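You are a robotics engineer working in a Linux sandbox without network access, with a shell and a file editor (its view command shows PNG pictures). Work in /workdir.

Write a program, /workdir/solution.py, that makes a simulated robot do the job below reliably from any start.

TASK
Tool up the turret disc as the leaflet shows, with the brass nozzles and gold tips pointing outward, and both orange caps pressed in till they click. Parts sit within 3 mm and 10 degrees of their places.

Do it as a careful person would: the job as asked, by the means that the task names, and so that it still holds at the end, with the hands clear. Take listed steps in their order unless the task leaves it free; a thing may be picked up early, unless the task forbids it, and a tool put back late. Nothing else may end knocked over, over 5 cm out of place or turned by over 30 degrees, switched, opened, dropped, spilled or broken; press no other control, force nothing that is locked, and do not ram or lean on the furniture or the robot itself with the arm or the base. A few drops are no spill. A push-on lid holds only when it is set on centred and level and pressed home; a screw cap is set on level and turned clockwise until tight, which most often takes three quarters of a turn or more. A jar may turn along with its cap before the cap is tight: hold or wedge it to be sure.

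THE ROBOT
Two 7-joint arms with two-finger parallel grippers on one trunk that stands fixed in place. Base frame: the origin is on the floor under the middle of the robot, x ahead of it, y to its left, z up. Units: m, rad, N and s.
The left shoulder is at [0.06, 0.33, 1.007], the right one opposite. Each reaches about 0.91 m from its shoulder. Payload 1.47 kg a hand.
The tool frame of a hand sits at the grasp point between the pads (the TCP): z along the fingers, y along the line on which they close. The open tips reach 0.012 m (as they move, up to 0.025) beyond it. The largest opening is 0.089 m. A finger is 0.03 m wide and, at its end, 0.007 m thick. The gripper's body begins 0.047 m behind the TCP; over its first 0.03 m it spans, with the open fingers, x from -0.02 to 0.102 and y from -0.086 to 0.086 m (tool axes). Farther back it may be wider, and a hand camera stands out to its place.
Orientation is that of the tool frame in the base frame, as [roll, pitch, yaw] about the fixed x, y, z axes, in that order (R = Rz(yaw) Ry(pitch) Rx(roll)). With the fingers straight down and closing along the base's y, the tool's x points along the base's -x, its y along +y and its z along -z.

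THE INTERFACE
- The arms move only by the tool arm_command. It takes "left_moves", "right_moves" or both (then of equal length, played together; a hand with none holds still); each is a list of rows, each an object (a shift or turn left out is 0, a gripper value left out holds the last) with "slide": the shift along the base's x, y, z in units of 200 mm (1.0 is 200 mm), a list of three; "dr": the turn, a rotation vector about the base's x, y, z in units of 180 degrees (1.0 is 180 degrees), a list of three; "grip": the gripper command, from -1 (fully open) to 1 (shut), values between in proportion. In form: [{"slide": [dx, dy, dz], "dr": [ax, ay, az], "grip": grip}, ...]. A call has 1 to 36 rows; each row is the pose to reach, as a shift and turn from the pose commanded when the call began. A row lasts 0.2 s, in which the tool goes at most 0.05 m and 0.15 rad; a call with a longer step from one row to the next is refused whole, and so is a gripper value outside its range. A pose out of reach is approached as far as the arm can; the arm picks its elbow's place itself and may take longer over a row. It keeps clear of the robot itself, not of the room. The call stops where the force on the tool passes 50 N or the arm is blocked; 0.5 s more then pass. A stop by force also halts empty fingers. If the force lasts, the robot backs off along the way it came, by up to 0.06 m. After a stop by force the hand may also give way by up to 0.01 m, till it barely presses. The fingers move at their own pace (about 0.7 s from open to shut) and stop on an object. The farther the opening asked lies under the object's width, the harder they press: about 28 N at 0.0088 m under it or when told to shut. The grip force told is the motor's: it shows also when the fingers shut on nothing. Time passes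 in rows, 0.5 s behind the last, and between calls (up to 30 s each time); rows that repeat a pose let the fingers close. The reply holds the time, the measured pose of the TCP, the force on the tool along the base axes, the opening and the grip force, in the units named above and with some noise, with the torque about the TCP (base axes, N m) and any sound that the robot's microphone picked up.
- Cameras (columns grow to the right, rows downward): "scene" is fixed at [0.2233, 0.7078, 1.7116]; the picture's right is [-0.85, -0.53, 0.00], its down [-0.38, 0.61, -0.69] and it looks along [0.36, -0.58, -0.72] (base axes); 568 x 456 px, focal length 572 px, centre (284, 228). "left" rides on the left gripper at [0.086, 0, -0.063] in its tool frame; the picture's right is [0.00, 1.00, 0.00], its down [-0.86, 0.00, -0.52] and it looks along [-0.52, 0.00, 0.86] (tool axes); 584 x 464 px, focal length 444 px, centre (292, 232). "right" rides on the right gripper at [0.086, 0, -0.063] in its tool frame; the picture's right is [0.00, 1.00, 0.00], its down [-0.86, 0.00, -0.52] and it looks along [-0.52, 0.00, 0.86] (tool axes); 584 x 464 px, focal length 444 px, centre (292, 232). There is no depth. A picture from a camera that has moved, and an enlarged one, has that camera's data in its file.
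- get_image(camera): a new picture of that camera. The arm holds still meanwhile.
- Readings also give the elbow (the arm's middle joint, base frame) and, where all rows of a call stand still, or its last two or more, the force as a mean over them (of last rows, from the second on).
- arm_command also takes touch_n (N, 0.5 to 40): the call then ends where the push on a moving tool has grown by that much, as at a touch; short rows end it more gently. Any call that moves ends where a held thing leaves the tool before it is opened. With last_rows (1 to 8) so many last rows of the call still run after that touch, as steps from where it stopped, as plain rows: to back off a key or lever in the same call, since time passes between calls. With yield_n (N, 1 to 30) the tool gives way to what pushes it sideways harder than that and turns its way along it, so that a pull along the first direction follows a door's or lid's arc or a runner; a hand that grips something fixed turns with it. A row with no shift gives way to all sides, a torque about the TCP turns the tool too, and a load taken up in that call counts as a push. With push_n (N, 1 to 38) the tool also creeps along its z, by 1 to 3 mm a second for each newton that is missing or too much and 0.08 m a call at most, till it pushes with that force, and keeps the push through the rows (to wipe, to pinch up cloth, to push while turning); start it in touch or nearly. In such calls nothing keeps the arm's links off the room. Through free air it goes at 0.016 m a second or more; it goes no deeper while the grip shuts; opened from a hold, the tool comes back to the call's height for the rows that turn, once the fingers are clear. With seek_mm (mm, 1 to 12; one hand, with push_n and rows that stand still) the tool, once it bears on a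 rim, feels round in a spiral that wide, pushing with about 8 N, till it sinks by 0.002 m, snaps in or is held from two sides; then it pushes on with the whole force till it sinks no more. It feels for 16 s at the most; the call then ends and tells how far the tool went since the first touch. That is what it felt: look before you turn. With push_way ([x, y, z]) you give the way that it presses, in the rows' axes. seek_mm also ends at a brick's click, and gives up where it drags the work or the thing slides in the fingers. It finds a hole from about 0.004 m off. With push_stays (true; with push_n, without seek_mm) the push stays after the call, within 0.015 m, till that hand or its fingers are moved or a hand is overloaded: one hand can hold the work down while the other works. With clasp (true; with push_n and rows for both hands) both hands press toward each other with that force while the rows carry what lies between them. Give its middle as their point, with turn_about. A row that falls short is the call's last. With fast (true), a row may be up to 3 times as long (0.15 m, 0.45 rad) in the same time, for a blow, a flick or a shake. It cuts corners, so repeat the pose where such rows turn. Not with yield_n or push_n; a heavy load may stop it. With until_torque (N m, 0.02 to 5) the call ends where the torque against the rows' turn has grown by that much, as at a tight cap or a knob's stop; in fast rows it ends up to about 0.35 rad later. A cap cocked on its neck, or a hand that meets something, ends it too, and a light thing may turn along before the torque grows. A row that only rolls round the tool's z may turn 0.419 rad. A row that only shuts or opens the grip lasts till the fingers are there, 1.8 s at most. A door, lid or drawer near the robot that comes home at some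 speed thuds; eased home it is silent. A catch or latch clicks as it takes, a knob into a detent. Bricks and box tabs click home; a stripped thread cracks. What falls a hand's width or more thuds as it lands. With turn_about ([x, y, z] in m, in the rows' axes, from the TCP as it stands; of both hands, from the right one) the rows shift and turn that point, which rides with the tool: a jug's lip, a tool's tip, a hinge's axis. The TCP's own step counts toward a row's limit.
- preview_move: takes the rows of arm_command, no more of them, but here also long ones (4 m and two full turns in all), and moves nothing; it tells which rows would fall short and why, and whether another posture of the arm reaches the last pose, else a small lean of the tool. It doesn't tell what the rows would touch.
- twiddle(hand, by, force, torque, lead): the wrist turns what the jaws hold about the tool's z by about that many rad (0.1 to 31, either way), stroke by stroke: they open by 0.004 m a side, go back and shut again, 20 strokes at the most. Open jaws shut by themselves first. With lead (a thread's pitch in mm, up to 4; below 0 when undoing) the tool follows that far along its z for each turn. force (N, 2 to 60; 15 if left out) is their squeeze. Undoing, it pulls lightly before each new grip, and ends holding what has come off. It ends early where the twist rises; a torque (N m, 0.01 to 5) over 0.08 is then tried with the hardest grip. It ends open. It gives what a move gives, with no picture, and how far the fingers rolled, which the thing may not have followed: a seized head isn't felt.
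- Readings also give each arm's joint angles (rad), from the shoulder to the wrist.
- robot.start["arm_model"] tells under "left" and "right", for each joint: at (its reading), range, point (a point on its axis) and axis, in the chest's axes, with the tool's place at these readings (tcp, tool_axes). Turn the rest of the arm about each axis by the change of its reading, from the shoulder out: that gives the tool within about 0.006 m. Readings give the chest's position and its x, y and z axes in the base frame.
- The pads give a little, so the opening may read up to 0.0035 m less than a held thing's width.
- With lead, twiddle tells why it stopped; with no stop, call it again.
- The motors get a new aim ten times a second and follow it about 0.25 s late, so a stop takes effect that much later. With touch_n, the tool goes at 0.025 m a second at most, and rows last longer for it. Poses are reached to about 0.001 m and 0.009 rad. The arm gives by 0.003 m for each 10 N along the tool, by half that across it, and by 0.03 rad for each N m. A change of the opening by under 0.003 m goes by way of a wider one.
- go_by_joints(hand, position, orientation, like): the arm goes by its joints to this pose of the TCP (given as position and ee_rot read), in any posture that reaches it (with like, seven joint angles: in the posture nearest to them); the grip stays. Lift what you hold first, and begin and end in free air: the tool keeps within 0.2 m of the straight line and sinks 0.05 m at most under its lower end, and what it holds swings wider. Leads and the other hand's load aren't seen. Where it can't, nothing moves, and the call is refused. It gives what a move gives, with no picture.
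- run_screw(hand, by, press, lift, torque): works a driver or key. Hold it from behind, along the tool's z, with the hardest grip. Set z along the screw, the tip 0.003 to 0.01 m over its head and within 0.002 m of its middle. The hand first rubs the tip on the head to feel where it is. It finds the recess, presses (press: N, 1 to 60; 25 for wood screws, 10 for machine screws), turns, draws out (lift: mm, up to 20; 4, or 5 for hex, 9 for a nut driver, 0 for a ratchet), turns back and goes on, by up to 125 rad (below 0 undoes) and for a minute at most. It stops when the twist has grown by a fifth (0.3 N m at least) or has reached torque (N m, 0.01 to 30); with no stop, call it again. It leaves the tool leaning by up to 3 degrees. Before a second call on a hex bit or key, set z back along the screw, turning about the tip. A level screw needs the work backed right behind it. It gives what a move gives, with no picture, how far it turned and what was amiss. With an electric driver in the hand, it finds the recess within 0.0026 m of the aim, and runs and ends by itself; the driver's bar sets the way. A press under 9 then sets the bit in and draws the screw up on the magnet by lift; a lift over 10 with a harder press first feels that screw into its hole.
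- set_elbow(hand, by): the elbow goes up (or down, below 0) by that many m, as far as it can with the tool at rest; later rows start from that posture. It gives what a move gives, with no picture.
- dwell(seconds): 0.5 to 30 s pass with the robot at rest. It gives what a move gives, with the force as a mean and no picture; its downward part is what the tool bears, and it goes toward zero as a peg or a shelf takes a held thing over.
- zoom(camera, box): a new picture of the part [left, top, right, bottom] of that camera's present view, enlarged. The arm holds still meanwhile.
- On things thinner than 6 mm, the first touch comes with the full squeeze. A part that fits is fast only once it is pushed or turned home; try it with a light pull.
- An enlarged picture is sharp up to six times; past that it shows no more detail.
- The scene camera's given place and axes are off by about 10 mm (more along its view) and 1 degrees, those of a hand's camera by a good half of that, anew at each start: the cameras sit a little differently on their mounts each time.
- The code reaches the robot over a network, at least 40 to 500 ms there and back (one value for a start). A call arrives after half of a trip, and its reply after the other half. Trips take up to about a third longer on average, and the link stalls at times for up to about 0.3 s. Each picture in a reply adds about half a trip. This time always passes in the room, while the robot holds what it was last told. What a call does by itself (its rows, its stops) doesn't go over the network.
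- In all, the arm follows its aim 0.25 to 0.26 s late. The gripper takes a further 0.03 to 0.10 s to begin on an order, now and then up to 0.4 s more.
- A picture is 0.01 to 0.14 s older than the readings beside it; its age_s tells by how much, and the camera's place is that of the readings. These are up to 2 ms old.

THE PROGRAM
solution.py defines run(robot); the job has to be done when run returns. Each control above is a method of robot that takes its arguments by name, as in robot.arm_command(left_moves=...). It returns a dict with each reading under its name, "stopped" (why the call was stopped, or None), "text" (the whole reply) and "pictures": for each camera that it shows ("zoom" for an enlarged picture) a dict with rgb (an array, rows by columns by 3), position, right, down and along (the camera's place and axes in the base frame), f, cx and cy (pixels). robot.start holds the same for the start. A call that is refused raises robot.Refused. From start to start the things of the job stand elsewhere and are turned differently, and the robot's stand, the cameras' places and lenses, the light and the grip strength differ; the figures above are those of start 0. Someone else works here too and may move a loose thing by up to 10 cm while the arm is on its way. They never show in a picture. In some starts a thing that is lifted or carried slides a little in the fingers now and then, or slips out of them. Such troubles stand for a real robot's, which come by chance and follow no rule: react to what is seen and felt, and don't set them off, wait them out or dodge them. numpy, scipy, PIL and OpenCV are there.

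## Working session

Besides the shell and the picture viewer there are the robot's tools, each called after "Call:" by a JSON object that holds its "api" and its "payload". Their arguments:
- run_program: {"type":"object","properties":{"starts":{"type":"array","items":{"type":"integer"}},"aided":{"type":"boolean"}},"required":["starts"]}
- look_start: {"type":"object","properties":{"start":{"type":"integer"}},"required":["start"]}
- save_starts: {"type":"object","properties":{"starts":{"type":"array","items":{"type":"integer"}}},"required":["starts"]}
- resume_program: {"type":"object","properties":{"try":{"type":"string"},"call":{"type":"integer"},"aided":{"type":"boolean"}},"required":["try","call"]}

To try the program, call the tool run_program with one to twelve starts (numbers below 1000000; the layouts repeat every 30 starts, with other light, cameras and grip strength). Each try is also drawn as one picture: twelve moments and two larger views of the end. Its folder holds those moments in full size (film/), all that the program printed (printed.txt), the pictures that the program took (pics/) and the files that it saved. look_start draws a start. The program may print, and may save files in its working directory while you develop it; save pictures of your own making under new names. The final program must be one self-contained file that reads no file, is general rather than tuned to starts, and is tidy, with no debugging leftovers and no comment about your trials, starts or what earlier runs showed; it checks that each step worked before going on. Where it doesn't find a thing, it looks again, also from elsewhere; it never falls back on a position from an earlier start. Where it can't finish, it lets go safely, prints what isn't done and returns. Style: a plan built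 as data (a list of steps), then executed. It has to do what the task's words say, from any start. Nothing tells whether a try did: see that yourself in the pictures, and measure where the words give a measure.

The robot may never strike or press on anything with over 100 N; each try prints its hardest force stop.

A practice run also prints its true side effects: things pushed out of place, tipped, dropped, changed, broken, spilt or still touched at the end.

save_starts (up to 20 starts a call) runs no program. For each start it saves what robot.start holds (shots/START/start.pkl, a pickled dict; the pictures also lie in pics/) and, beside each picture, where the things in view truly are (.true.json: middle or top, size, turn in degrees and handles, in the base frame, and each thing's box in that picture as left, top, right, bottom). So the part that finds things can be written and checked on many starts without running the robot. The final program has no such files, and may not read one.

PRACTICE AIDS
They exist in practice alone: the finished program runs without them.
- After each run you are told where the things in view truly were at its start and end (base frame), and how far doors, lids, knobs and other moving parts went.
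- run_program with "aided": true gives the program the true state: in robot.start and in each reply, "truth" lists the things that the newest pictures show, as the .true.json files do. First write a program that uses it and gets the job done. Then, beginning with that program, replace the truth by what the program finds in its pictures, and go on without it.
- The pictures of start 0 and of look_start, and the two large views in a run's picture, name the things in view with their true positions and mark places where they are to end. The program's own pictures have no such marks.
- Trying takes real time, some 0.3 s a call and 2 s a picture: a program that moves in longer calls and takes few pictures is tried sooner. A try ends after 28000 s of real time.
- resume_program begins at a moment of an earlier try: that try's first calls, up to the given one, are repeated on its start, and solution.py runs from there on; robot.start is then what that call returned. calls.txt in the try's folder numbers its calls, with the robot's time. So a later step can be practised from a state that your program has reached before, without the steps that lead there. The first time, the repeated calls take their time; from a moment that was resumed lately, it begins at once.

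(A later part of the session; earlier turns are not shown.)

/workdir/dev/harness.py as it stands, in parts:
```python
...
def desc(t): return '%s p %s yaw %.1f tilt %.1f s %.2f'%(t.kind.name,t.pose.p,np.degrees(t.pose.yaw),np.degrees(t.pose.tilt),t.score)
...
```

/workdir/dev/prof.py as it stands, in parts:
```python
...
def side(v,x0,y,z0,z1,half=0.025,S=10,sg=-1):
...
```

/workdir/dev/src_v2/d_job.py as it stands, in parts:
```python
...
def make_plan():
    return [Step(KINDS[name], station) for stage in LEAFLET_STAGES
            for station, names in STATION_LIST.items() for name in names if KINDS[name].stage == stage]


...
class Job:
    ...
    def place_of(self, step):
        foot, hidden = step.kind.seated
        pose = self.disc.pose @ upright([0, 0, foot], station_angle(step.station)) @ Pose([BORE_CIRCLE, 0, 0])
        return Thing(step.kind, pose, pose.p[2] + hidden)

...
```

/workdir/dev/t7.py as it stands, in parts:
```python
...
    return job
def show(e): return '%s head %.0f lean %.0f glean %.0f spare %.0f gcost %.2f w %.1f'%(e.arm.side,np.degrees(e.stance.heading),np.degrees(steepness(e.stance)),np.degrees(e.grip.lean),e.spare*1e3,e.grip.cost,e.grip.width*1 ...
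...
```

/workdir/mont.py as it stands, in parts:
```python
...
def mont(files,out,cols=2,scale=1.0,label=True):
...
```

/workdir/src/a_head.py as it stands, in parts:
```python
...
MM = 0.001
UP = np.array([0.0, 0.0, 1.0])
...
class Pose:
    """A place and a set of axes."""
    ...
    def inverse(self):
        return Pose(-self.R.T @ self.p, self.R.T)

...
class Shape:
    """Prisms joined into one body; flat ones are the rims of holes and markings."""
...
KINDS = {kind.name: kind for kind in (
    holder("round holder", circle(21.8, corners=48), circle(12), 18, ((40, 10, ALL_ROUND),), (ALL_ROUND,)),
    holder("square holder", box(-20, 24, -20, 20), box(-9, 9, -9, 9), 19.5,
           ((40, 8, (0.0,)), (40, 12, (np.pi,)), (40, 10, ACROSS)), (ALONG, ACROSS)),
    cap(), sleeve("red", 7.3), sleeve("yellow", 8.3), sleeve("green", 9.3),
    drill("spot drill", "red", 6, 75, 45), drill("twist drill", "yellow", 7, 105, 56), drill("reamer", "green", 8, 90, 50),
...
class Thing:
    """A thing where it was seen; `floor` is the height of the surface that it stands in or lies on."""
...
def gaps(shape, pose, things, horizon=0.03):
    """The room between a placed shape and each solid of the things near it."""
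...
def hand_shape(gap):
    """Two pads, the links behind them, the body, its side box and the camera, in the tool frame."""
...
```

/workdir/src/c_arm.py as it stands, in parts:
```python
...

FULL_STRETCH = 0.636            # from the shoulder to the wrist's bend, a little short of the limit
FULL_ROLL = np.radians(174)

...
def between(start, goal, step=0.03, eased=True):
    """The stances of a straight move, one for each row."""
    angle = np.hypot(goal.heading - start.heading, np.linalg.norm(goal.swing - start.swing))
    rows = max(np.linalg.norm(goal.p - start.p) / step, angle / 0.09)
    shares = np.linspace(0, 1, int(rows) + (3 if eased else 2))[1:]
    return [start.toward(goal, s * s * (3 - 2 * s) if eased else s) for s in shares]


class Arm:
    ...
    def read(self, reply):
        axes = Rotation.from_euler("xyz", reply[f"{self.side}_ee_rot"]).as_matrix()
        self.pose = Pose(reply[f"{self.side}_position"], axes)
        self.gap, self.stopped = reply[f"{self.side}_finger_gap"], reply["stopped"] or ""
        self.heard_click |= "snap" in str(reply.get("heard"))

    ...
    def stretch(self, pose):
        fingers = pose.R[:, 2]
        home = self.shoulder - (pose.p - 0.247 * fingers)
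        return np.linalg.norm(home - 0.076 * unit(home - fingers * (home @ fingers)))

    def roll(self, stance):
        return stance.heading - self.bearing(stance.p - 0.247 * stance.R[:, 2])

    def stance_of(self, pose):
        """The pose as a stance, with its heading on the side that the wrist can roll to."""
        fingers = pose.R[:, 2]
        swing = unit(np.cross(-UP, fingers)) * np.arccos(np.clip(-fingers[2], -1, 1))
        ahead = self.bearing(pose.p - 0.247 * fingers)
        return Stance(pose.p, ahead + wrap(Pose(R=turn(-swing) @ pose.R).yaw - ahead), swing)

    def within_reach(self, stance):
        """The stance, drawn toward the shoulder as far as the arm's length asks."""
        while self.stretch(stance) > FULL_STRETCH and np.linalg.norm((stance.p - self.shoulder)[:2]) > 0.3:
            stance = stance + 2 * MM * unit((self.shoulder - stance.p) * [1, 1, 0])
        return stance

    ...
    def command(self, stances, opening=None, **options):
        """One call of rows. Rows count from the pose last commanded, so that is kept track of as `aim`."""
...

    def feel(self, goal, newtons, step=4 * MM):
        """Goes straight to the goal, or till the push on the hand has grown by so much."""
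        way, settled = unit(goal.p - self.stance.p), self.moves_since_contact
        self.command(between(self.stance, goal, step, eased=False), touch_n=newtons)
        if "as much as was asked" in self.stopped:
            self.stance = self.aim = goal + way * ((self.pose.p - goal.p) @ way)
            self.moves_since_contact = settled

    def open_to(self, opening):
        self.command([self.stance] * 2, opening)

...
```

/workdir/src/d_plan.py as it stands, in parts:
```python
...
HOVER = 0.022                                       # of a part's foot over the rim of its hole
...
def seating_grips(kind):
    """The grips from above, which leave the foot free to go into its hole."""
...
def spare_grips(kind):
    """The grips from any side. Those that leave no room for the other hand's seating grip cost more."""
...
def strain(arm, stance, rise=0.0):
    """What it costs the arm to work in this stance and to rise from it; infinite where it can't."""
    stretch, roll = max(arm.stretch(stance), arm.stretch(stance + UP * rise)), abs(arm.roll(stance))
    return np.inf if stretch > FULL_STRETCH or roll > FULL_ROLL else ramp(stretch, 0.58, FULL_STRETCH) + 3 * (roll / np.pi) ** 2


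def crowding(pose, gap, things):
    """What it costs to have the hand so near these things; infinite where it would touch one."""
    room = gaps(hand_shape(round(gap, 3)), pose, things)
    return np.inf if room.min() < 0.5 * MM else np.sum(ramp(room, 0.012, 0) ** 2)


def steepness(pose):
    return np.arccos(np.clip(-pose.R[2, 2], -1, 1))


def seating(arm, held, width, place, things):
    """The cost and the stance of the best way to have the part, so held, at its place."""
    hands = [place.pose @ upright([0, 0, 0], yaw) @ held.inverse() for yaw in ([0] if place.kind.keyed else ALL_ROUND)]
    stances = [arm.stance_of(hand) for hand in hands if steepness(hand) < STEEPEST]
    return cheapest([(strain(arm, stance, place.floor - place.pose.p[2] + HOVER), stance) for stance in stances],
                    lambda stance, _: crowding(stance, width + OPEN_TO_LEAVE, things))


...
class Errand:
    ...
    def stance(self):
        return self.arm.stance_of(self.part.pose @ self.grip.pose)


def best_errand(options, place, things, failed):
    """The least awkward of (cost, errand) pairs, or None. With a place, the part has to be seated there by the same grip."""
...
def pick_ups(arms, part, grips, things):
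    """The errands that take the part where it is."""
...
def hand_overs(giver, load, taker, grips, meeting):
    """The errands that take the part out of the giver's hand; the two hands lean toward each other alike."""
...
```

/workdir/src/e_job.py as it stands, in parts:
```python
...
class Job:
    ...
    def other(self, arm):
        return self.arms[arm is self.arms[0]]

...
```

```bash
        self.loose = found + [thing for thing in self.loose if all(np.linalg.norm(thing.middle - new.middle) > 0.025 for new in found)
                              and not all(view.shows(thing.middle[None], ())[0] for view in views)]
        for rack, stages in RACKS.items():
            members = [thing.pose.p for thing in self.loose if thing.kind.stage in stages]
            if any(thing.kind.stage in stages for thing in found):
                self.note_slab(rack, views, (np.min(members, axis=0) + np.max(members, axis=0)) / 2, found)

    def missing(self, kind):
        """How many parts of this kind are not accounted for."""
        listed = sum(names.count(kind.name) for names in STATION_LIST.values())
        return listed - sum(thing.kind is kind for thing in self.things)

    def find_the_parts(self):
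        for ahead, aside in ((0.03, -0.32), (0.03, 0.32), (0.12, 0.25), (0.12, -0.25), (0, -0.5), (0, 0.5)):
            if any(self.missing(kind) > 0 for kind in KINDS.values()):
                centre = self.disc.pose.p + [ahead, aside, 0.04 - DISC_HEIGHT]
                self.note_racked(self.look_round(centre, WIDE_VIEWS), centre)

    def search(self, kind):
        """Looks for a part all over the table, beginning where it was last seen, and gives it if it is astray."""
        middle = self.disc.pose.p + [0, 0, 0.04 - DISC_HEIGHT]
        near = middle if self.last_seen is None else np.array([max(self.last_seen[0], middle[0] - 0.04), self.last_seen[1], middle[2]])
        centres = [middle + [ahead, aside, 0] for ahead in (-0.04, 0.15) for aside in np.arange(-0.6, 0.61, 0.2)]
        for centre in sorted([near] + centres, key=lambda centre: np.linalg.norm(centre - near)):
            views = self.look_round(centre, WIDE_VIEWS)
            part = find_stray(kind, views, centre, self.table, self.things)
            note("stray", centre, part)
            if part and part.score > 0.7 * SURE:
                part = find_stray(kind, self.look_round(part.middle, CLOSE_VIEWS), part.middle, self.table, self.things, part)
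                note("stray close", part)
                if part.score > 0.9 * SURE:
                    return part
            elif centre is near:
                self.note_racked(views, centre)
                if self.missing(kind) <= 0:
                    return None
        raise GiveUp(f"the {kind.name} was not found")

    def sits(self, place, views, freedoms):
        """Whether the views show the part at its place."""
        seen = fitted(place, views, freedoms + (YAW,) * place.kind.keyed, self.things, reaches=(8, 4, 2))
        note("seated", seen, place)
        return seen.score > 0.6 * SURE and at_place(seen, place)

    def inspect(self):
        """Shows the held part to the other hand's camera and so learns how it sits in the fingers."""
        hold = self.hold
        arm, other = hold.arm, self.other(hold.arm)
        stances = [arm.facing(self.meeting, np.radians(50), heading) for heading in np.radians([0, -90, 90])]
        stance = min(stances, key=lambda s: arm.sign * (s @ hold.load.pose).R[1, 2] + 0.2 * abs(s.heading))
        self.travel(arm, stance)
        views = []
        for swing, heading in np.radians(HELD_VIEWS):
            self.go_round(other, other.facing((stance @ hold.load.pose).outward(hold.load.kind.shape.middle), swing, heading).drawn_back(0.17), WIDEST)
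            views.append(other.look())
        views.append(arm.look())
        hand = views[-1].hand
        part = find_held(Thing(hold.load.kind, hand @ hold.load.pose), hand, arm.gap, views)
        note("held", part, Thing(hold.load.kind, hand @ hold.load.pose))
        if not part or part.score < 0.7 * SURE:
            hold.doubts += 1
            raise Retry("it can't be made out in the fingers")
        hold.load.pose, hold.gap, hold.known = hand.inverse() @ part.pose, arm.gap, True

    # -- handling

    def close_on(self, errand):
        """Makes sure that the part is where the errand has it, and grips it. Gives the hold."""
        arm, part, grip, stance = errand.arm, errand.part, errand.grip, errand.stance
        self.failed.append(stance)
        self.go_round(arm, arm.within_reach(stance.drawn_back(0.15 if self.hold else 0.075)), grip.width + errand.spare)
        view = arm.look()
        sideways = [np.r_[view.eye.R[:, k] @ part.pose.R, 0, 0, 0] for k in (0, 1)]
        seen = fitted(part, [view], sideways, errand.around, reaches=(10, 6, 3, 2))
        note("hover", seen, part)
        if seen.score < SURE / 2 or np.linalg.norm(seen.pose.p - part.pose.p) > 4 * MM:
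            raise Retry("it is no longer where it was seen")
        arm.move(stance.drawn_back(0.03))
        arm.feel(stance, 8)
        short = np.linalg.norm(arm.stance.p - stance.p)
        if short < 3 * MM:
            if arm.stopped:
                arm.move(arm.stance.drawn_back(0.5 * MM))
            arm.open_to(0)
        if short >= 3 * MM or abs(arm.gap - grip.width) > 4 * MM:
            self.let_go(arm, grip.width + errand.spare)
            raise Retry("the fingers did not close on it")
        self.failed.pop()
        held = grip.pose.inverse() + UP * (arm.pose.inward(stance.p)[2])
        return Hold(arm, Thing(part.kind, held), arm.gap, known=part.floor > part.pose.p[2])

    def let_go(self, arm, opening, length=0.06):
        arm.open_to(opening)
        arm.move(arm.stance.drawn_back(length))

    def pick_up(self, step):
        place, parts = self.place_of(step), [part for part in self.loose if part.kind is step.kind]
        parts = [part for part in parts if part.floor < part.pose.p[2]] or parts
        for grips, goal in ((seating_grips, place), (spare_grips, None)):
            options = [option for part in parts for option in pick_ups(self.arms, part, grips(step.kind), self.things)]
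            errand = best_errand(options, goal, self.things, self.failed)
            if errand:
                break
        else:
            raise GiveUp(f"the {step.kind.name} lies where it can't be gripped")
        note("errand", step, errand)
        arm, part = errand.arm, errand.part
        for each in (self.other(arm), arm):
            self.rest(each)
        try:
            self.hold = self.close_on(errand)
        finally:
            self.loose.remove(part)
            self.last_seen = part.middle
        arm.heard_click = False
        axis = part.pose.R[:, 2]
        arm.move(arm.stance + (step.kind.racked[1] + 0.008) * (axis * np.sign(axis[2]) if abs(axis[2]) > 0.8 else UP), step=0.012)

    def hand_over(self, step):
        """Passes the part to the other hand, by a grip that can seat it if there is one."""
        hold = self.hold
        giver, taker = hold.arm, self.other(hold.arm)
        for grips, goal in ((seating_grips, self.place_of(step)), (spare_grips, None)):
            errand = best_errand(hand_overs(giver, hold.load, taker, grips(step.kind), self.meeting), goal, self.things, self.failed)
            if errand:
                break
        else:
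            hold.doubts += 2
            raise Retry("the other hand can't take it over")
        note("errand", step, errand)
        self.rest(taker)
        self.go_round(giver, giver.stance_of(errand.part.pose @ hold.load.pose.inverse()))
        hold.known = False
        self.hold = self.close_on(errand)
        self.hold.known = False
        self.let_go(giver, giver.gap + OPEN_TO_LEAVE, 0.16)

    def seat(self, step, home):
        """Lowers the part into its hole by touch, lets go and checks that it sits there."""
        hold, place = self.hold, self.place_of(step)
        arm, depth = hold.arm, step.kind.seated[1]
        if abs(arm.roll(home)) > np.radians(140) and hold.load.score:
            self.rest(arm)
        self.travel(arm, home + UP * (depth + HOVER))
        hold.known = False
        arm.feel(home + UP * -0.006, 8)
        note("down", arm.pose.p - home.p)
        if arm.gap > hold.gap / 2 and arm.pose.p[2] - home.p[2] > (4 if step.kind.stage == "cap" else 1.5) * MM:
            arm.command([arm.stance] * 2, push_n=12, seek_mm=4 + 2 * hold.doubts, push_way=[0, 0, -1])
            note("seek", arm.pose.p - home.p)
        entered = arm.gap > hold.gap / 2 and arm.pose.p[2] - home.p[2] < depth / 2
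        if step.kind.stage == "cap":
            for _ in range(2):
                if entered and not arm.heard_click:
                    arm.feel(arm.stance + UP * -0.008, 12, step=2 * MM)
            entered = entered and arm.heard_click
        if not entered:
            hold.doubts += 1
            raise Retry("it did not go in")
        self.hold, self.last_seen = None, place.middle
        self.let_go(arm, hold.gap + OPEN_TO_LEAVE, 0.07)
        if not (self.sits(place, [arm.look()], (Z,)) or self.sits(place, self.look_round(place.middle, CLOSE_VIEWS), (X, Y, Z))):
            raise Retry("it does not sit at its place")
        self.mounted[step] = place

    def put_aside(self):
        """Lays the held part down where the table is free."""
        hold = self.hold
        arm, options = hold.arm, []
        for ahead, aside, heading in product((-0.04, 0.0, 0.04), np.arange(0, 0.54, 0.015), np.radians([0, -90, 90])):
            stance = leaning(self.disc.pose.p + [ahead, aside * arm.sign, 0], heading, np.radians(10))
            lowest = min((stance @ hold.load.pose).outward(hold.load.kind.shape.skin)[:, 2].min(), stance.outward(hand_shape(0.0).skin)[:, 2].min())
            stance = stance + UP * (self.table - lowest)
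            options.append((min(strain(arm, stance, 0.1), 50), stance))
        raised = [thing for thing in self.things if thing.kind is not TABLE]
        _, stance = cheapest(options, lambda s, _: min(crowding(s, arm.gap + OPEN_TO_LEAVE, raised), 20)
                             + 20 * ramp(gaps(hold.load.kind.shape, s @ hold.load.pose, raised).min(), 0.02, 0))
        self.travel(arm, stance + UP * 0.06)
        arm.feel(stance + UP * -0.03, 5)
        self.hold, self.last_seen = None, arm.pose.p
        self.let_go(arm, arm.gap + OPEN_TO_LEAVE)

    # -- one step

    def advance(self, step):
        """Does the next thing that the step needs."""
        hold, place = self.hold, self.place_of(step)
        if not hold and self.missing(step.kind) > 0:
            part = self.search(step.kind)
            if part and at_place(part, place) and (step.kind.stage != "cap" or any(arm.heard_click for arm in self.arms)):
                self.mounted[step] = place
            elif part:
                self.loose.append(part)
        elif not hold:
            self.pick_up(step)
        elif hold.doubts > 2:
            self.put_aside()
        elif not hold.known:
            self.inspect()
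        elif home := seating(hold.arm, hold.load.pose, hold.gap, place, self.things)[1]:
            self.seat(step, home)
        else:
            self.hand_over(step)

    def take_stock(self):
        """After a mishap: lets things come to rest and feels whether the part is still in the hand."""
        reply = self.robot.dwell(seconds=2)
        for arm in self.arms:
            arm.read(reply)
        if self.hold and self.hold.arm.gap < 5 * MM:
            self.hold, self.last_seen = None, self.hold.arm.pose.p
        elif self.hold:
            self.hold.known = False

    def carry_out(self, step):
        self.failed = []
        for arm in self.arms:
            arm.heard_click = False
        for _ in range(40):
            try:
                self.advance(step)
            except (Retry, self.robot.Refused) as trouble:
                print(f"{step}: {trouble}")
                self.take_stock()
            if step in self.mounted:
                return
        raise GiveUp(f"the {step} could not be fitted")


def at_place(part, place):
    off = place.pose.inverse() @ part.pose
    return np.linalg.norm(off.p) < 3.5 * MM and off.tilt < np.radians(7) and (not part.kind.keyed or abs(off.yaw) < np.radians(9))
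EOF
cat > dev/t7.py <<'EOF'
exec(open('dev/off.py').read())
class FakeRobot:
    start=pickle.load(open('shots/0/start.pkl','rb')); Refused=KeyError
def mkjob():
    job=Job(FakeRobot); job.disc=Thing(DISC,upright([0.66,0,0.796],np.pi),0.786); job.loose=true_things()
    for k,c in zip([TABLE,BASE_PLATE,*RACKS],[(0.66,0),(0.66,0),(0.64,0.32),(0.8,0.32),(0.67,-0.32)]): job.fixtures[k]=Thing(k,upright([*c,0.74]))
    return job
def show(e): return '%s head %.0f lean %.0f glean %.0f spare %.0f gcost %.2f w %.1f'%(e.arm.side,np.degrees(e.stance.heading),np.degrees(steepness(e.stance)),np.degrees(e.grip.lean),e.spare*1e3,e.grip.cost,e.grip.width*1e3)
if __name__=='__main__':
    job=mkjob()
    for step in make_plan():
        t0=time.time(); place=job.place_of(step)
        e=best_errand([o for p in job.loose if p.kind is step.kind for o in pick_ups(job.arms,p,seating_grips(step.kind),job.things)],place,job.things,[])
        t1=time.time(); job.loose.remove(e.part); c,h=seating(e.arm,e.grip.pose.inverse(),e.grip.width,place,job.things)
        both=[min(seating(a,g.pose.inverse(),g.width,place,job.things)[0] for g in seating_grips(step.kind)[:144 if step.kind.keyed else 4]) for a in job.arms]
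        print(step,show(e),'| put head %.0f cost %.2f stretch %.3f'%(np.degrees(h.heading),c,e.arm.stretch(h)),np.round(both,1),'%.1fs'%(t1-t0)); job.mounted[step]=place
    for k in list(KINDS.values())[::2]: t0=time.time(); print(k.name,len(spare_grips(k)),'%.1fs'%(time.time()-t0),k.mark)
EOF
python dev/t7.py; grep -h "^disc" runs/015_start1/log.txt
```

```text
round holder at station 1 left head -0 lean 15 glean 15 spare 22 gcost 0.00 w 43.6 | put head -0 cost 0.16 stretch 0.481 [0.1 0.1] 0.3s
square holder at station 2 left head -0 lean 15 glean 15 spare 22 gcost 0.00 w 40.0 | put head -45 cost 0.43 stretch 0.463 [0.4 0.1] 0.1s
round holder at station 4 left head 10 lean 15 glean 15 spare 22 gcost 0.00 w 43.6 | put head -35 cost 0.16 stretch 0.579 [0.  0.3] 0.3s
square holder at station 5 left head -90 lean 20 glean 20 spare 22 gcost 0.15 w 40.0 | put head 0 cost 1.42 stretch 0.616 [1.2 1.2] 0.0s
round holder at station 6 left head -20 lean 20 glean 20 spare 22 gcost 0.15 w 43.6 | put head -65 cost 1.34 stretch 0.628 [1.1 0.1] 0.2s
square holder at station 8 left head -90 lean 15 glean 15 spare 22 gcost 0.00 w 44.0 | put head -45 cost 0.12 stretch 0.528 [0.1 0.3] 0.0s
cap at station 3 left head -0 lean 20 glean 20 spare 22 gcost 0.15 w 21.5 | put head -40 cost 0.34 stretch 0.493 [0.3 0.3] 0.4s
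cap at station 7 left head 10 lean 20 glean 20 spare 22 gcost 0.15 w 21.6 | put head -50 cost 0.31 stretch 0.578 [0.3 0.3] 0.2s
red sleeve at station 1 right head 0 lean 15 glean 15 spare 22 gcost 0.00 w 27.9 | put head 20 cost 0.70 stretch 0.477 [0.7 0.7] 0.7s
yellow sleeve at station 4 right head -10 lean 20 glean 20 spare 22 gcost 0.15 w 28.0 | put head 35 cost 1.39 stretch 0.616 [1. 1.] 0.3s
green sleeve at station 6 right head 10 lean 20 glean 20 spare 22 gcost 0.15 w 28.0 | put head -5 cost 1.01 stretch 0.570 [1.1 1. ] 0.6s
spot drill at station 1 right head 0 lean 15 glean 15 spare 22 gcost 0.00 w 12.0 | put head 40 cost 0.38 stretch 0.479 [0.4 0.4] 0.2s
twist drill at station 4 right head 0 lean 20 glean 20 spare 22 gcost 0.15 w 13.6 | put head 35 cost 0.92 stretch 0.620 [0.  0.5] 0.1s
reamer at station 6 right head -10 lean 20 glean 20 spare 22 gcost 0.15 w 16.0 | put head 25 cost 0.11 stretch 0.563 [0.6 0.1] 0.1s
roughing tool at station 2 right head -0 lean 15 glean 15 spare 22 gcost 0.00 w 17.0 | put head -45 cost 1.14 stretch 0.594 [0.  1.1] 0.1s
disc disc p [ 0.6595 -0.0002  0.7959] yaw -179.8 tilt 0.0 s 0.84Traceback (most recent call last):
  File "/workdir/dev/t7.py", line 14, in <module>
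    t1=time.time(); job.loose.remove(e.part); c,h=seating(e.arm,e.grip.pose.inverse(),e.grip.width,place,job.things)
                                     ^^^^^^
AttributeError: 'NoneType' object has no attribute 'part'
```

```bash
cd /workdir && grep -h "^errand.*tool" runs/015_start1/log.txt; cat > /tmp/d.py <<'EOF'
exec(open('dev/t7.py').read().split("if __name__")[0])
job=mkjob(); plan=make_plan()
for s in plan[:-3]: job.mounted[s]=job.place_of(s)
job.loose=[t for t in job.loose if t.kind.stage=='turning tool']
for step in plan[-3:]:
  place=job.place_of(step); part=[p for p in job.loose if p.kind is step.kind][0]
  for arm in job.arms:
    for g in seating_grips(step.kind):
        s=arm.stance_of(part.pose@g.pose); h=arm.stance_of(place.pose@g.pose.inverse().inverse())
        if arm.side=='right' or step.station==5: print(step.station,arm.side[0],'lean %.0f take roll %.1f str %.3f crowd %.1f self %.1f | put roll %.0f str %.3f crowd %.1f'%(np.degrees(g.lean),np.degrees(arm.roll(s)),arm.stretch(s+UP*0.032),crowding(s,g.width+0.022,[t for t in job.things if t is not part]),crowding(s,g.width+0.006,[part]),np.degrees(arm.roll(h)),arm.stretch(h+UP*0.048),crowding(h,g.width+0.012,job.things)))
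EOF
python /tmp/d.py | grep -v "lean 10"
```

```text
errand ===== roughing tool at station 2 right [ 0.6692 -0.3953  0.7479] cost 1.07 head [  1. -45.  15.] stretch 0.485 0.593
errand ===== finishing tool at station 5 right [ 0.6688 -0.2449  0.7479] cost 5.21 head [181.   0.  15.] stretch 0.623 0.627
errand ===== chamfering tool at station 8 right [ 0.669  -0.3201  0.7479] cost 0.04 head [ 0. 45. 15.] stretch 0.481 0.481
2 r lean 15 take roll 6.7 str 0.489 crowd 0.0 self 1.6 | put roll -86 str 0.606 crowd 0.0
2 r lean 20 take roll 7.0 str 0.467 crowd 0.0 self 1.6 | put roll -88 str 0.603 crowd 0.0
2 r lean 25 take roll 7.3 str 0.445 crowd 0.0 self 1.6 | put roll -90 str 0.601 crowd 0.0
2 r lean 15 take roll -174.6 str 0.626 crowd 0.0 self 1.3 | put roll 105 str 0.626 crowd 0.0
2 r lean 20 take roll -174.8 str 0.650 crowd 0.0 self 1.2 | put roll 107 str 0.631 crowd 0.0
2 r lean 25 take roll -174.9 str 0.675 crowd 0.0 self 1.2 | put roll 109 str 0.637 crowd 0.0
5 l lean 15 take roll 46.1 str 0.727 crowd 0.0 self 1.6 | put roll -156 str 0.765 crowd 0.0
5 l lean 20 take roll 47.3 str 0.712 crowd 0.0 self 1.6 | put roll -157 str 0.787 crowd 0.0
5 l lean 25 take roll 48.6 str 0.697 crowd 0.0 self 1.6 | put roll -157 str 0.809 crowd 0.0
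5 l lean 15 take roll -140.1 str 0.828 crowd 0.0 self 1.6 | put roll 28 str 0.636 crowd 0.6
5 l lean 20 take roll -141.0 str 0.846 crowd 0.0 self 1.6 | put roll 29 str 0.615 crowd 0.4
5 l lean 25 take roll -141.9 str 0.865 crowd 0.0 self 1.6 | put roll 30 str 0.596 crowd 0.3
5 r lean 15 take roll -8.7 str 0.492 crowd 0.0 self 1.6 | put roll 156 str 0.765 crowd 0.0
5 r lean 20 take roll -9.1 str 0.469 crowd 0.0 self 1.6 | put roll 157 str 0.787 crowd 0.0
5 r lean 25 take roll -9.5 str 0.448 crowd 0.0 self 1.6 | put roll 157 str 0.809 crowd 0.0
5 r lean 15 take roll 173.0 str 0.628 crowd 0.0 self 1.6 | put roll -28 str 0.636 crowd 0.6
5 r lean 20 take roll 173.2 str 0.652 crowd 0.0 self 1.6 | put roll -29 str 0.615 crowd 0.4
5 r lean 25 take roll 173.4 str 0.677 crowd 0.0 self 1.6 | put roll -30 str 0.596 crowd 0.3
8 r lean 15 take roll -1.0 str 0.485 crowd 0.0 self 1.6 | put roll 20 str 0.494 crowd 0.0
8 r lean 20 take roll -1.1 str 0.463 crowd 0.0 self 1.6 | put roll 21 str 0.471 crowd 0.0
8 r lean 25 take roll -1.1 str 0.441 crowd 0.0 self 1.6 | put roll 22 str 0.450 crowd 0.0
8 r lean 15 take roll 179.2 str 0.623 crowd 0.0 self 1.2 | put roll -164 str 0.624 crowd 0.0
8 r lean 20 take roll 179.2 str 0.647 crowd 0.0 self 1.1 | put roll -164 str 0.647 crowd 0.0
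8 r lean 25 take roll 179.2 str 0.672 crowd 0.0 self 1.1 | put roll -165 str 0.669 crowd 0.0
```

```bash
cd /workdir && python - <<'EOF'
s=open('src/c_arm.py').read()
a=s.index("    def feel(self"); b=s.index("    def open_to")
s=s[:a]+'''    def feel(self, goal, way, newtons, step=4 * MM):
        """Goes this way to the goal, or till the push on the hand has grown by so much."""
        start, settled = goal + way * ((self.stance.p - goal.p) @ way), self.moves_since_contact
        self.command([self.within_reach(stance) for stance in between(start, goal, step, eased=False)], touch_n=newtons)
        if "as much as was asked" in self.stopped:
            self.stance = self.aim = goal + way * ((self.pose.p - goal.p) @ way)
            self.moves_since_contact = settled

'''+s[b:]
s=s.replace("FULL_STRETCH = 0.636 ","FULL_STRETCH = 0.640 ").replace("np.radians(174)","np.radians(176)")
open('src/c_arm.py','w').write(s)
s=open('src/e_job.py').read()
s=s.replace("arm.feel(stance, 8)","arm.feel(stance, stance.R[:, 2], 8)").replace("arm.feel(home + UP * -0.006, 8)","arm.feel(home + UP * -0.006, -UP, 8)").replace("-0.008, 12, step","-0.008, -UP, 12, step").replace("-0.03, 5)","-0.03, -UP, 5)")
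open('src/e_job.py','w').write(s)
s=open('src/d_plan.py').read()
s=s.replace("place.floor - place.pose.p[2] + HOVER)","place.kind.seated[1] + 0.008)")
open('src/d_plan.py','w').write(s)
EOF
cat > /tmp/d.py <<'EOF'
exec(open('dev/t7.py').read().split("if __name__")[0])
job=mkjob(); print(job.arms[0].stretch(Pose([0.778, 0.3792, 1.1206],Rotation.from_euler('xyz',[-3.14, -0.349, 0.002]).as_matrix())))
EOF
python /tmp/d.py; python dev/t7.py | tail -10
```

```text
0.6481775049922014
reamer at station 6 right head -10 lean 20 glean 20 spare 22 gcost 0.15 w 16.0 | put head 25 cost 0.11 stretch 0.563 [0.5 0.1] 0.1s
roughing tool at station 2 right head -0 lean 15 glean 15 spare 22 gcost 0.00 w 17.0 | put head -45 cost 1.05 stretch 0.594 [0. 1.] 0.1s
finishing tool at station 5 right head 180 lean 15 glean 15 spare 22 gcost 0.00 w 17.0 | put head -0 cost 1.54 stretch 0.628 [0.6 0.6] 0.0s
chamfering tool at station 8 right head -0 lean 15 glean 15 spare 22 gcost 0.00 w 17.0 | put head 45 cost 0.04 stretch 0.482 [1. 0.] 0.0s
round holder 62784 1.1s (array([0.018 , 0.    , 0.0695]), np.float64(0.006999999999999992))
cap 16272 0.4s (array([0.   , 0.   , 0.014]), np.float64(0.03132421775263627))
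yellow sleeve 36072 0.8s (array([0.   , 0.   , 0.029]), np.float64(0.02793242347368839))
spot drill 32544 0.6s (array([0.  , 0.  , 0.05]), np.float64(0.01197103863158074))
reamer 39168 0.6s (array([0.  , 0.  , 0.05]), np.float64(0.015961384842107653))
finishing tool 3148 0.2s (array([0.0115, 0.    , 0.0753]), np.float64(0.019000000000000003))
```

```bash
cd /workdir && cat > dev/t8.py <<'EOF'
exec(open('dev/t7.py').read().split("if __name__")[0])
import multiprocessing as mp
def chain(job,part,step):
    place=job.place_of(step); t0=time.time(); out=''
    for grips,goal in((seating_grips,place),(spare_grips,None)):
        e=best_errand(pick_ups(job.arms,part,grips(step.kind),job.things),goal,job.things,[])
        if e: break
    if not e: return 'NO GRIP %.0fs'%(time.time()-t0)
    out='%s l%.0f g%.0f sp%.0f c%.1f room %.1f'%(e.arm.side[0],np.degrees(steepness(e.stance)),np.degrees(e.grip.lean),e.spare*1e3,e.grip.cost,1e3*gaps(hand_shape(round(e.grip.width+e.spare,3)),e.stance,e.around).min())
    for _ in range(3):
        load=Thing(step.kind,e.grip.pose.inverse()); giver=e.arm; giver.gap=e.grip.width
        if seating(giver,load.pose,giver.gap,place,job.things)[1]: return out+' SEAT %.0fs'%(time.time()-t0)
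        for grips,goal in((seating_grips,place),(spare_grips,None)):
            e=best_errand(hand_overs(giver,load,job.other(giver),grips(step.kind),job.meeting),goal,job.things,[])
            if e: break
        if not e: return out+' NO HANDOVER'
        out+=' > sw%.0f h%.0f/%.0f g%.0f c%.1f room %.1f'%(np.degrees(steepness(e.stance)),np.degrees(giver.stance_of(e.around[0].pose).heading),np.degrees(e.stance.heading),np.degrees(e.grip.lean),e.grip.cost,1e3*gaps(hand_shape(round(e.grip.width,3)),e.stance,e.around).min())
    return out+' ENDLESS'
def one(r):
    c,F,ok=r
    if not ok: return ''
    s=pickle.load(open(c[0]+'/states.pkl','rb'))[c[1]]; kind=KINDS[s['kind']]; job=mkjob()
    job.loose=[Thing(KINDS[n],Pose(p,R),f) for n,p,R,f in s['things'] if n in KINDS]
    part=Thing(kind,Pose(*F[0][:2])); step=[x for x in make_plan() if x.kind is kind]; step=step[c[1]%len(step)]
    job.loose=[t for t in job.loose if np.linalg.norm(t.pose.p-job.place_of(step).pose.p)>0.005]
    return '%s %d %s@%d (%.2f %.2f %.2f) t%.0f: '%(c[0][14:],c[1],kind.name[:8],step.station,*part.middle,np.degrees(part.pose.tilt))+chain(job,part,step)
if __name__=='__main__':
    with mp.Pool(2) as P:
        for t in P.imap(one,pickle.load(open('dev/fallen.pkl','rb'))): t and print(t,flush=True)
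EOF
export OMP_NUM_THREADS=1 OPENBLAS_NUM_THREADS=1; time python dev/t8.py
```

```text
1 0 round ho@1 (0.62 0.28 0.80) t91: l l22 g90 sp22 c1.5 room 1.6 > sw45 h-80/-0 g10 c0.2 room 2.5 SEAT 22s
1 1 square h@5 (0.68 0.40 0.78) t2: l l15 g15 sp22 c0.0 room 8.9 SEAT 0s
1 2 round ho@6 (0.72 0.06 0.80) t1: r l20 g20 sp22 c0.2 room 11.7 SEAT 0s
1 4 round ho@4 (0.63 0.28 0.80) t90: l l8 g90 sp22 c0.0 room 16.0 > sw50 h-107/152 g20 c0.2 room 10.3 SEAT 2s
1 5 square h@8 (0.59 -0.05 0.82) t90: r l10 g-90 sp22 c0.0 room 17.3 > sw52 h-87/-100 g15 c0.0 room 19.0 SEAT 1s
1 6 cap@3 (0.79 0.33 0.78) t2: l l16 g15 sp22 c0.0 room 9.1 SEAT 0s
1 7 cap@7 (0.78 0.31 0.77) t49: l l29 g25 sp22 c0.6 room 4.7 SEAT 0s
11 0 round ho@1 (0.57 0.06 0.83) t1: l l15 g15 sp22 c0.0 room 30.0 SEAT 0s
11 2 round ho@6 (0.61 0.16 0.77) t174: l l10 g165 sp22 c0.0 room 11.7 > sw83 h-29/-29 g15 c0.0 room 13.3 SEAT 3s
11 4 round ho@4 (0.67 0.16 0.76) t89: l l13 g90 sp12 c1.5 room 3.5 > sw41 h30/5 g120 c0.0 room 9.2 > sw51 h97/108 g20 c0.2 room 15.1 SEAT 26s
11 5 square h@8 (0.65 0.19 0.79) t95: l l5 g90 sp22 c0.0 room 6.9 > sw50 h-78/39 g15 c0.0 room 16.4 SEAT 1s
11 6 cap@3 (0.79 0.32 0.77) t3: l l17 g15 sp22 c0.0 room 6.9 SEAT 0s
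12 1 square h@5 (0.66 0.42 0.80) t89: l l10 g90 sp22 c0.0 room 10.2 > sw47 h-70/9 g20 c0.2 room 10.2 SEAT 0s
12 2 round ho@6 (0.72 0.17 0.76) t90: l l17 g-90 sp22 c0.1 room 2.7 > sw51 h100/49 g15 c0.0 room 19.1 SEAT 2s
12 4 round ho@4 (0.65 0.35 0.80) t88: l l13 g75 sp22 c0.0 room 11.0 > sw48 h-90/90 g20 c0.2 room 18.3 SEAT 0s
12 5 square h@8 (0.65 0.30 0.80) t89: l l16 g-105 sp22 c0.0 room 10.2 > sw60 h90/90 g15 c0.0 room 16.8 SEAT 0s
12 6 cap@3 (0.84 0.08 0.75) t54: l l36 g90 sp22 c2.6 room 10.0 > sw55 h-0/0 g90 c1.0 room 10.0 > sw46 h75/-10 g15 c0.0 room 6.8 SEAT 4s
12 7 cap@7 (0.88 0.22 0.75) t114: l l39 g-75 sp22 c1.4 room 9.9 > sw44 h97/61 g15 c0.0 room 10.5 SEAT 1s
3 0 red slee@1 (0.58 -0.17 0.75) t81: r l9 g90 sp22 c0.2 room 3.6 > sw48 h76/-19 g15 c0.0 room 4.8 SEAT 3s
3 2 green sl@6 (0.57 -0.26 0.78) t75: r l1 g-75 sp22 c0.7 room 5.2 > sw46 h-100/-61 g20 c0.2 room 8.1 SEAT 2s
3 3 spot dri@1 (0.67 -0.18 0.75) t90: r l4 g-90 sp6 c0.1 room 0.6 > sw48 h-104/-19 g15 c0.0 room 21.6 SEAT 7s
3 4 twist dr@4 (0.81 0.14 0.75) t88: NO GRIP 7s
3 5 reamer@6 (0.74 -0.22 0.82) t0: r l20 g20 sp22 c0.2 room 30.0 SEAT 0s
3 6 roughing@2 (0.52 -0.20 0.75) t89: r l1 g90 sp22 c0.0 room 3.6 > sw37 h90/90 g15 c0.0 room 16.0 SEAT 0s
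3 7 finishin@5 (0.74 -0.23 0.79) t90: r l0 g90 sp22 c0.0 room 3.9 > sw55 h90/-90 g20 c0.2 room 15.7 SEAT 0s
3 8 chamferi@8 (0.71 -0.32 0.78) t89: r l1 g90 sp22 c0.0 room 3.2 > sw45 h75/-0 g15 c0.0 room 15.8 SEAT 0s
5 0 round ho@1 (0.57 0.02 0.83) t1: l l15 g15 sp22 c0.0 room 30.0 SEAT 0s
5 1 square h@5 (0.58 0.08 0.83) t0: r l20 g20 sp22 c0.2 room 30.0 SEAT 0s
5 2 round ho@6 (0.61 0.01 0.82) t90: r l9 g90 sp22 c0.0 room 14.4 > sw50 h73/-28 g20 c0.2 room 10.3 SEAT 0s
5 3 square h@2 (0.74 0.04 0.83) t1: r l20 g20 sp22 c0.2 room 30.0 SEAT 0s
5 4 round ho@4 (0.71 0.00 0.82) t89: l l17 g90 sp22 c0.0 room 9.4 > sw50 h-73/28 g20 c0.2 room 10.3 SEAT 1s
5 6 cap@3 (0.81 0.33 0.78) t112: l l26 g105 sp22 c1.3 room 6.7 > sw54 h-69/4 g20 c0.2 room 8.1 SEAT 0s
7 1 yellow s@4 (0.59 -0.40 0.78) t58: r l33 g25 sp12 c0.6 room 3.2 SEAT 0s
7 2 green sl@6 (0.68 -0.18 0.76) t179: r l1 g180 sp22 c0.1 room 9.6 > sw77 h20/90 g25 c0.6 room 4.5 SEAT 2s
7 3 spot dri@1 (0.73 -0.21 0.81) t1: r l15 g15 sp22 c0.0 room 30.0 SEAT 0s
7 4 twist dr@4 (0.75 -0.27 0.82) t1: r l20 g20 sp22 c0.2 room 30.0 SEAT 0s
7 5 reamer@6 (0.74 -0.32 0.78) t89: r l1 g-90 sp22 c0.0 room 4.3 > sw45 h-110/0 g20 c0.2 room 6.0 SEAT 2s
7 6 roughing@2 (0.57 -0.47 0.75) t90: r l1 g-90 sp22 c0.1 room 4.2 > sw37 h-90/90 g15 c0.0 room 28.6 SEAT 0s
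7 7 finishin@5 (0.66 -0.23 0.81) t0: r l15 g15 sp22 c0.0 room 30.0 SEAT 0s
8 0 red slee@1 (0.58 -0.31 0.78) t100: r l11 g90 sp22 c0.2 room 4.5 > sw48 h76/-19 g15 c0.0 room 4.8 SEAT 2s
8 1 yellow s@4 (0.59 -0.39 0.78) t57: r l5 g60 sp22 c1.8 room 7.1 > sw49 h-13/-29 g105 c0.3 room 5.7 > sw52 h-69/-5 g20 c0.2 room 7.4 SEAT 7s
8 2 green sl@6 (0.72 -0.06 0.84) t60: l l37 g25 sp22 c0.6 room 10.6 SEAT 0s
8 3 spot dri@1 (0.69 -0.20 0.75) t89: NO GRIP 9s
8 4 twist dr@4 (0.85 0.23 0.75) t89: NO GRIP 5s
8 5 reamer@6 (0.77 -0.16 0.75) t82: r l11 g-90 sp22 c0.0 room 1.0 > sw45 h-110/-0 g20 c0.2 room 6.0 SEAT 7s
8 6 roughing@2 (0.66 0.06 0.80) t89: NO GRIP 2s
8 7 finishin@5 (0.71 -0.19 0.75) t89: r l1 g90 sp6 c0.0 room 0.8 > sw45 h70/0 g20 c0.2 room 6.0 SEAT 1s
8 8 chamferi@8 (0.54 -0.28 0.77) t112: r l12 g-105 sp22 c0.2 room 7.3 > sw60 h-90/-90 g15 c0.0 room 30.0 SEAT 0s
9 0 red slee@1 (0.57 0.00 0.83) t4: r l19 g15 sp22 c0.0 room 4.3 SEAT 2s
9 1 yellow s@4 (0.58 -0.40 0.78) t57: r l32 g25 sp22 c0.6 room 5.2 SEAT 0s
9 2 green sl@6 (0.72 -0.07 0.85) t1: r l21 g20 sp22 c0.2 room 20.9 SEAT 0s
9 3 spot dri@1 (0.64 -0.02 0.81) t87: l l13 g-75 sp22 c0.2 room 2.9 > sw45 h93/80 g15 c0.0 room 9.8 SEAT 3s
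9 4 twist dr@4 (0.77 -0.36 0.78) t86: r l4 g90 sp22 c0.0 room 3.0 > sw48 h71/-19 g20 c0.2 room 4.0 SEAT 3s
9 5 reamer@6 (0.74 -0.24 0.82) t0: r l20 g20 sp22 c0.2 room 30.0 SEAT 0s
9 6 roughing@2 (0.61 -0.16 0.75) t89: r l1 g90 sp12 c0.0 room 3.7 > sw45 h75/-0 g15 c0.0 room 22.1 SEAT 1s
9 7 finishin@5 (0.73 -0.26 0.78) t90: r l5 g90 sp22 c0.0 room 2.8 > sw45 h110/-180 g20 c0.2 room 12.1 SEAT 0s
9 8 chamferi@8 (0.66 -0.16 0.76) t98: r l8 g90 sp22 c1.5 room 3.2 > sw45 h-15/-0 g105 c0.2 room 8.8 > sw52 h-74/-4 g15 c0.0 room 29.7 SEAT 3s
real	1m9.888s
user	2m15.371s
sys	0m0.956s
```

```bash
cd /workdir && cat > /tmp/d.py <<'EOF'
exec(open('dev/t7.py').read().split("if __name__")[0])
ims=[]
for c,F,ok in pickle.load(open('dev/fallen.pkl','rb')):
    if (c[0][14:],c[1]) not in [('3',4),('8',3),('8',4),('8',6)]: continue
    s=pickle.load(open(c[0]+'/states.pkl','rb'))[c[1]]; kind=KINDS[s['kind']]; job=mkjob()
    job.loose=[Thing(KINDS[n],Pose(p,R),f) for n,p,R,f in s['things'] if n in KINDS]
    part=Thing(kind,Pose(*F[0][:2])); print(c,desc(part),'axis',part.pose.R[:,2],'x',part.pose.R[:,0])
    L=load(c[0]); ims+=[p['rgb'][...,::-1] for p in L[s['first']+1:s['first']+3]]
    R=[]
    for cost,e in pick_ups(job.arms,part,spare_grips(kind),job.things):
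        if np.isfinite(strain(e.arm,e.stance,0.03)): R.append((gaps(hand_shape(round(e.grip.width+0.006,3)),e.stance,e.around).min(),e))
    R.sort(key=lambda r:-r[0]); print(len(R))
    for g,e in R[:3]:
        e.spare=0.006; H=hand_shape(round(e.grip.width+0.006,3))
        print('  ',show(e),[(t.kind.name,i,round(1e3*m,1)) for t in e.around for i,sol in enumerate(H.solids) for m in [gaps(Shape(sol),e.stance,[t]).min()] if m<0.0005])
mont(ims,'pics/a.png',4,0.7)
EOF
python /tmp/d.py
```

```text
('runs/016_start3', 4) twist drill p [0.8101 0.1881 0.7467] yaw -1.3 tilt 88.3 s 0.00 axis [-0.072  -0.997   0.0296] x [ 0.5171 -0.0119  0.8558]
1204
   left head -91 lean 23 glean 75 spare 6 gcost 2.51 w 14.0 [('table', 0, np.float64(-1.1)), ('base plate', 0, np.float64(0.4))]
   left head 89 lean 23 glean -75 spare 6 gcost 2.51 w 14.0 [('table', 1, np.float64(-1.1)), ('base plate', 1, np.float64(0.4))]
   left head 89 lean 23 glean -75 spare 6 gcost 1.01 w 14.0 [('table', 1, np.float64(-1.3))]
('runs/016_start8', 3) spot drill p [ 0.7262 -0.2003  0.7448] yaw -96.6 tilt 89.1 s 0.00 axis [-0.9927  0.1195  0.0153] x [-0.1122 -0.9631  0.2448]
2202
   right head 177 lean 32 glean 60 spare 6 gcost 2.85 w 12.0 [('disc', 2, np.float64(-5.5)), ('disc', 4, np.float64(-1.6)), ('table', 0, np.float64(-1.5)), ('tool block', 1, np.float64(-5.1))]
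   left head -183 lean 32 glean 60 spare 6 gcost 2.85 w 12.0 [('disc', 2, np.float64(-5.5)), ('disc', 4, np.float64(-1.6)), ('table', 0, np.float64(-1.5)), ('tool block', 1, np.float64(-5.1))]
   right head -7 lean 14 glean -90 spare 6 gcost 2.85 w 12.0 [('disc', 3, np.float64(-0.2)), ('table', 1, np.float64(-2.4)), ('tool block', 0, np.float64(-5.6))]
('runs/016_start8', 4) twist drill p [0.8488 0.287  0.7464] yaw 179.2 tilt 88.5 s 0.00 axis [ 0.0331 -0.9991  0.0261] x [-0.4825  0.0069  0.8759]
986
   left head 90 lean 25 glean -105 spare 6 gcost 2.58 w 14.0 [('table', 1, np.float64(-0.5))]
   left head -90 lean 25 glean 105 spare 6 gcost 2.58 w 14.0 [('table', 0, np.float64(-0.5))]
   left head 87 lean 36 glean -120 spare 6 gcost 2.85 w 14.0 [('table', 1, np.float64(-0.6))]
('runs/016_start8', 6) roughing tool p [0.6231 0.0418 0.8033] yaw 113.8 tilt 89.0 s 0.00 axis [0.9148 0.4035 0.0167] x [-0.4033  0.915  -0.0138]
380
   left head -156 lean 1 glean -90 spare 6 gcost 1.50 w 16.0 [('cap', 0, np.float64(-0.3))]
   right head 204 lean 1 glean -90 spare 6 gcost 1.50 w 16.0 [('cap', 0, np.float64(-0.3))]
   left head 24 lean 1 glean 90 spare 6 gcost 1.50 w 16.0 [('cap', 1, np.float64(-0.3))]
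```

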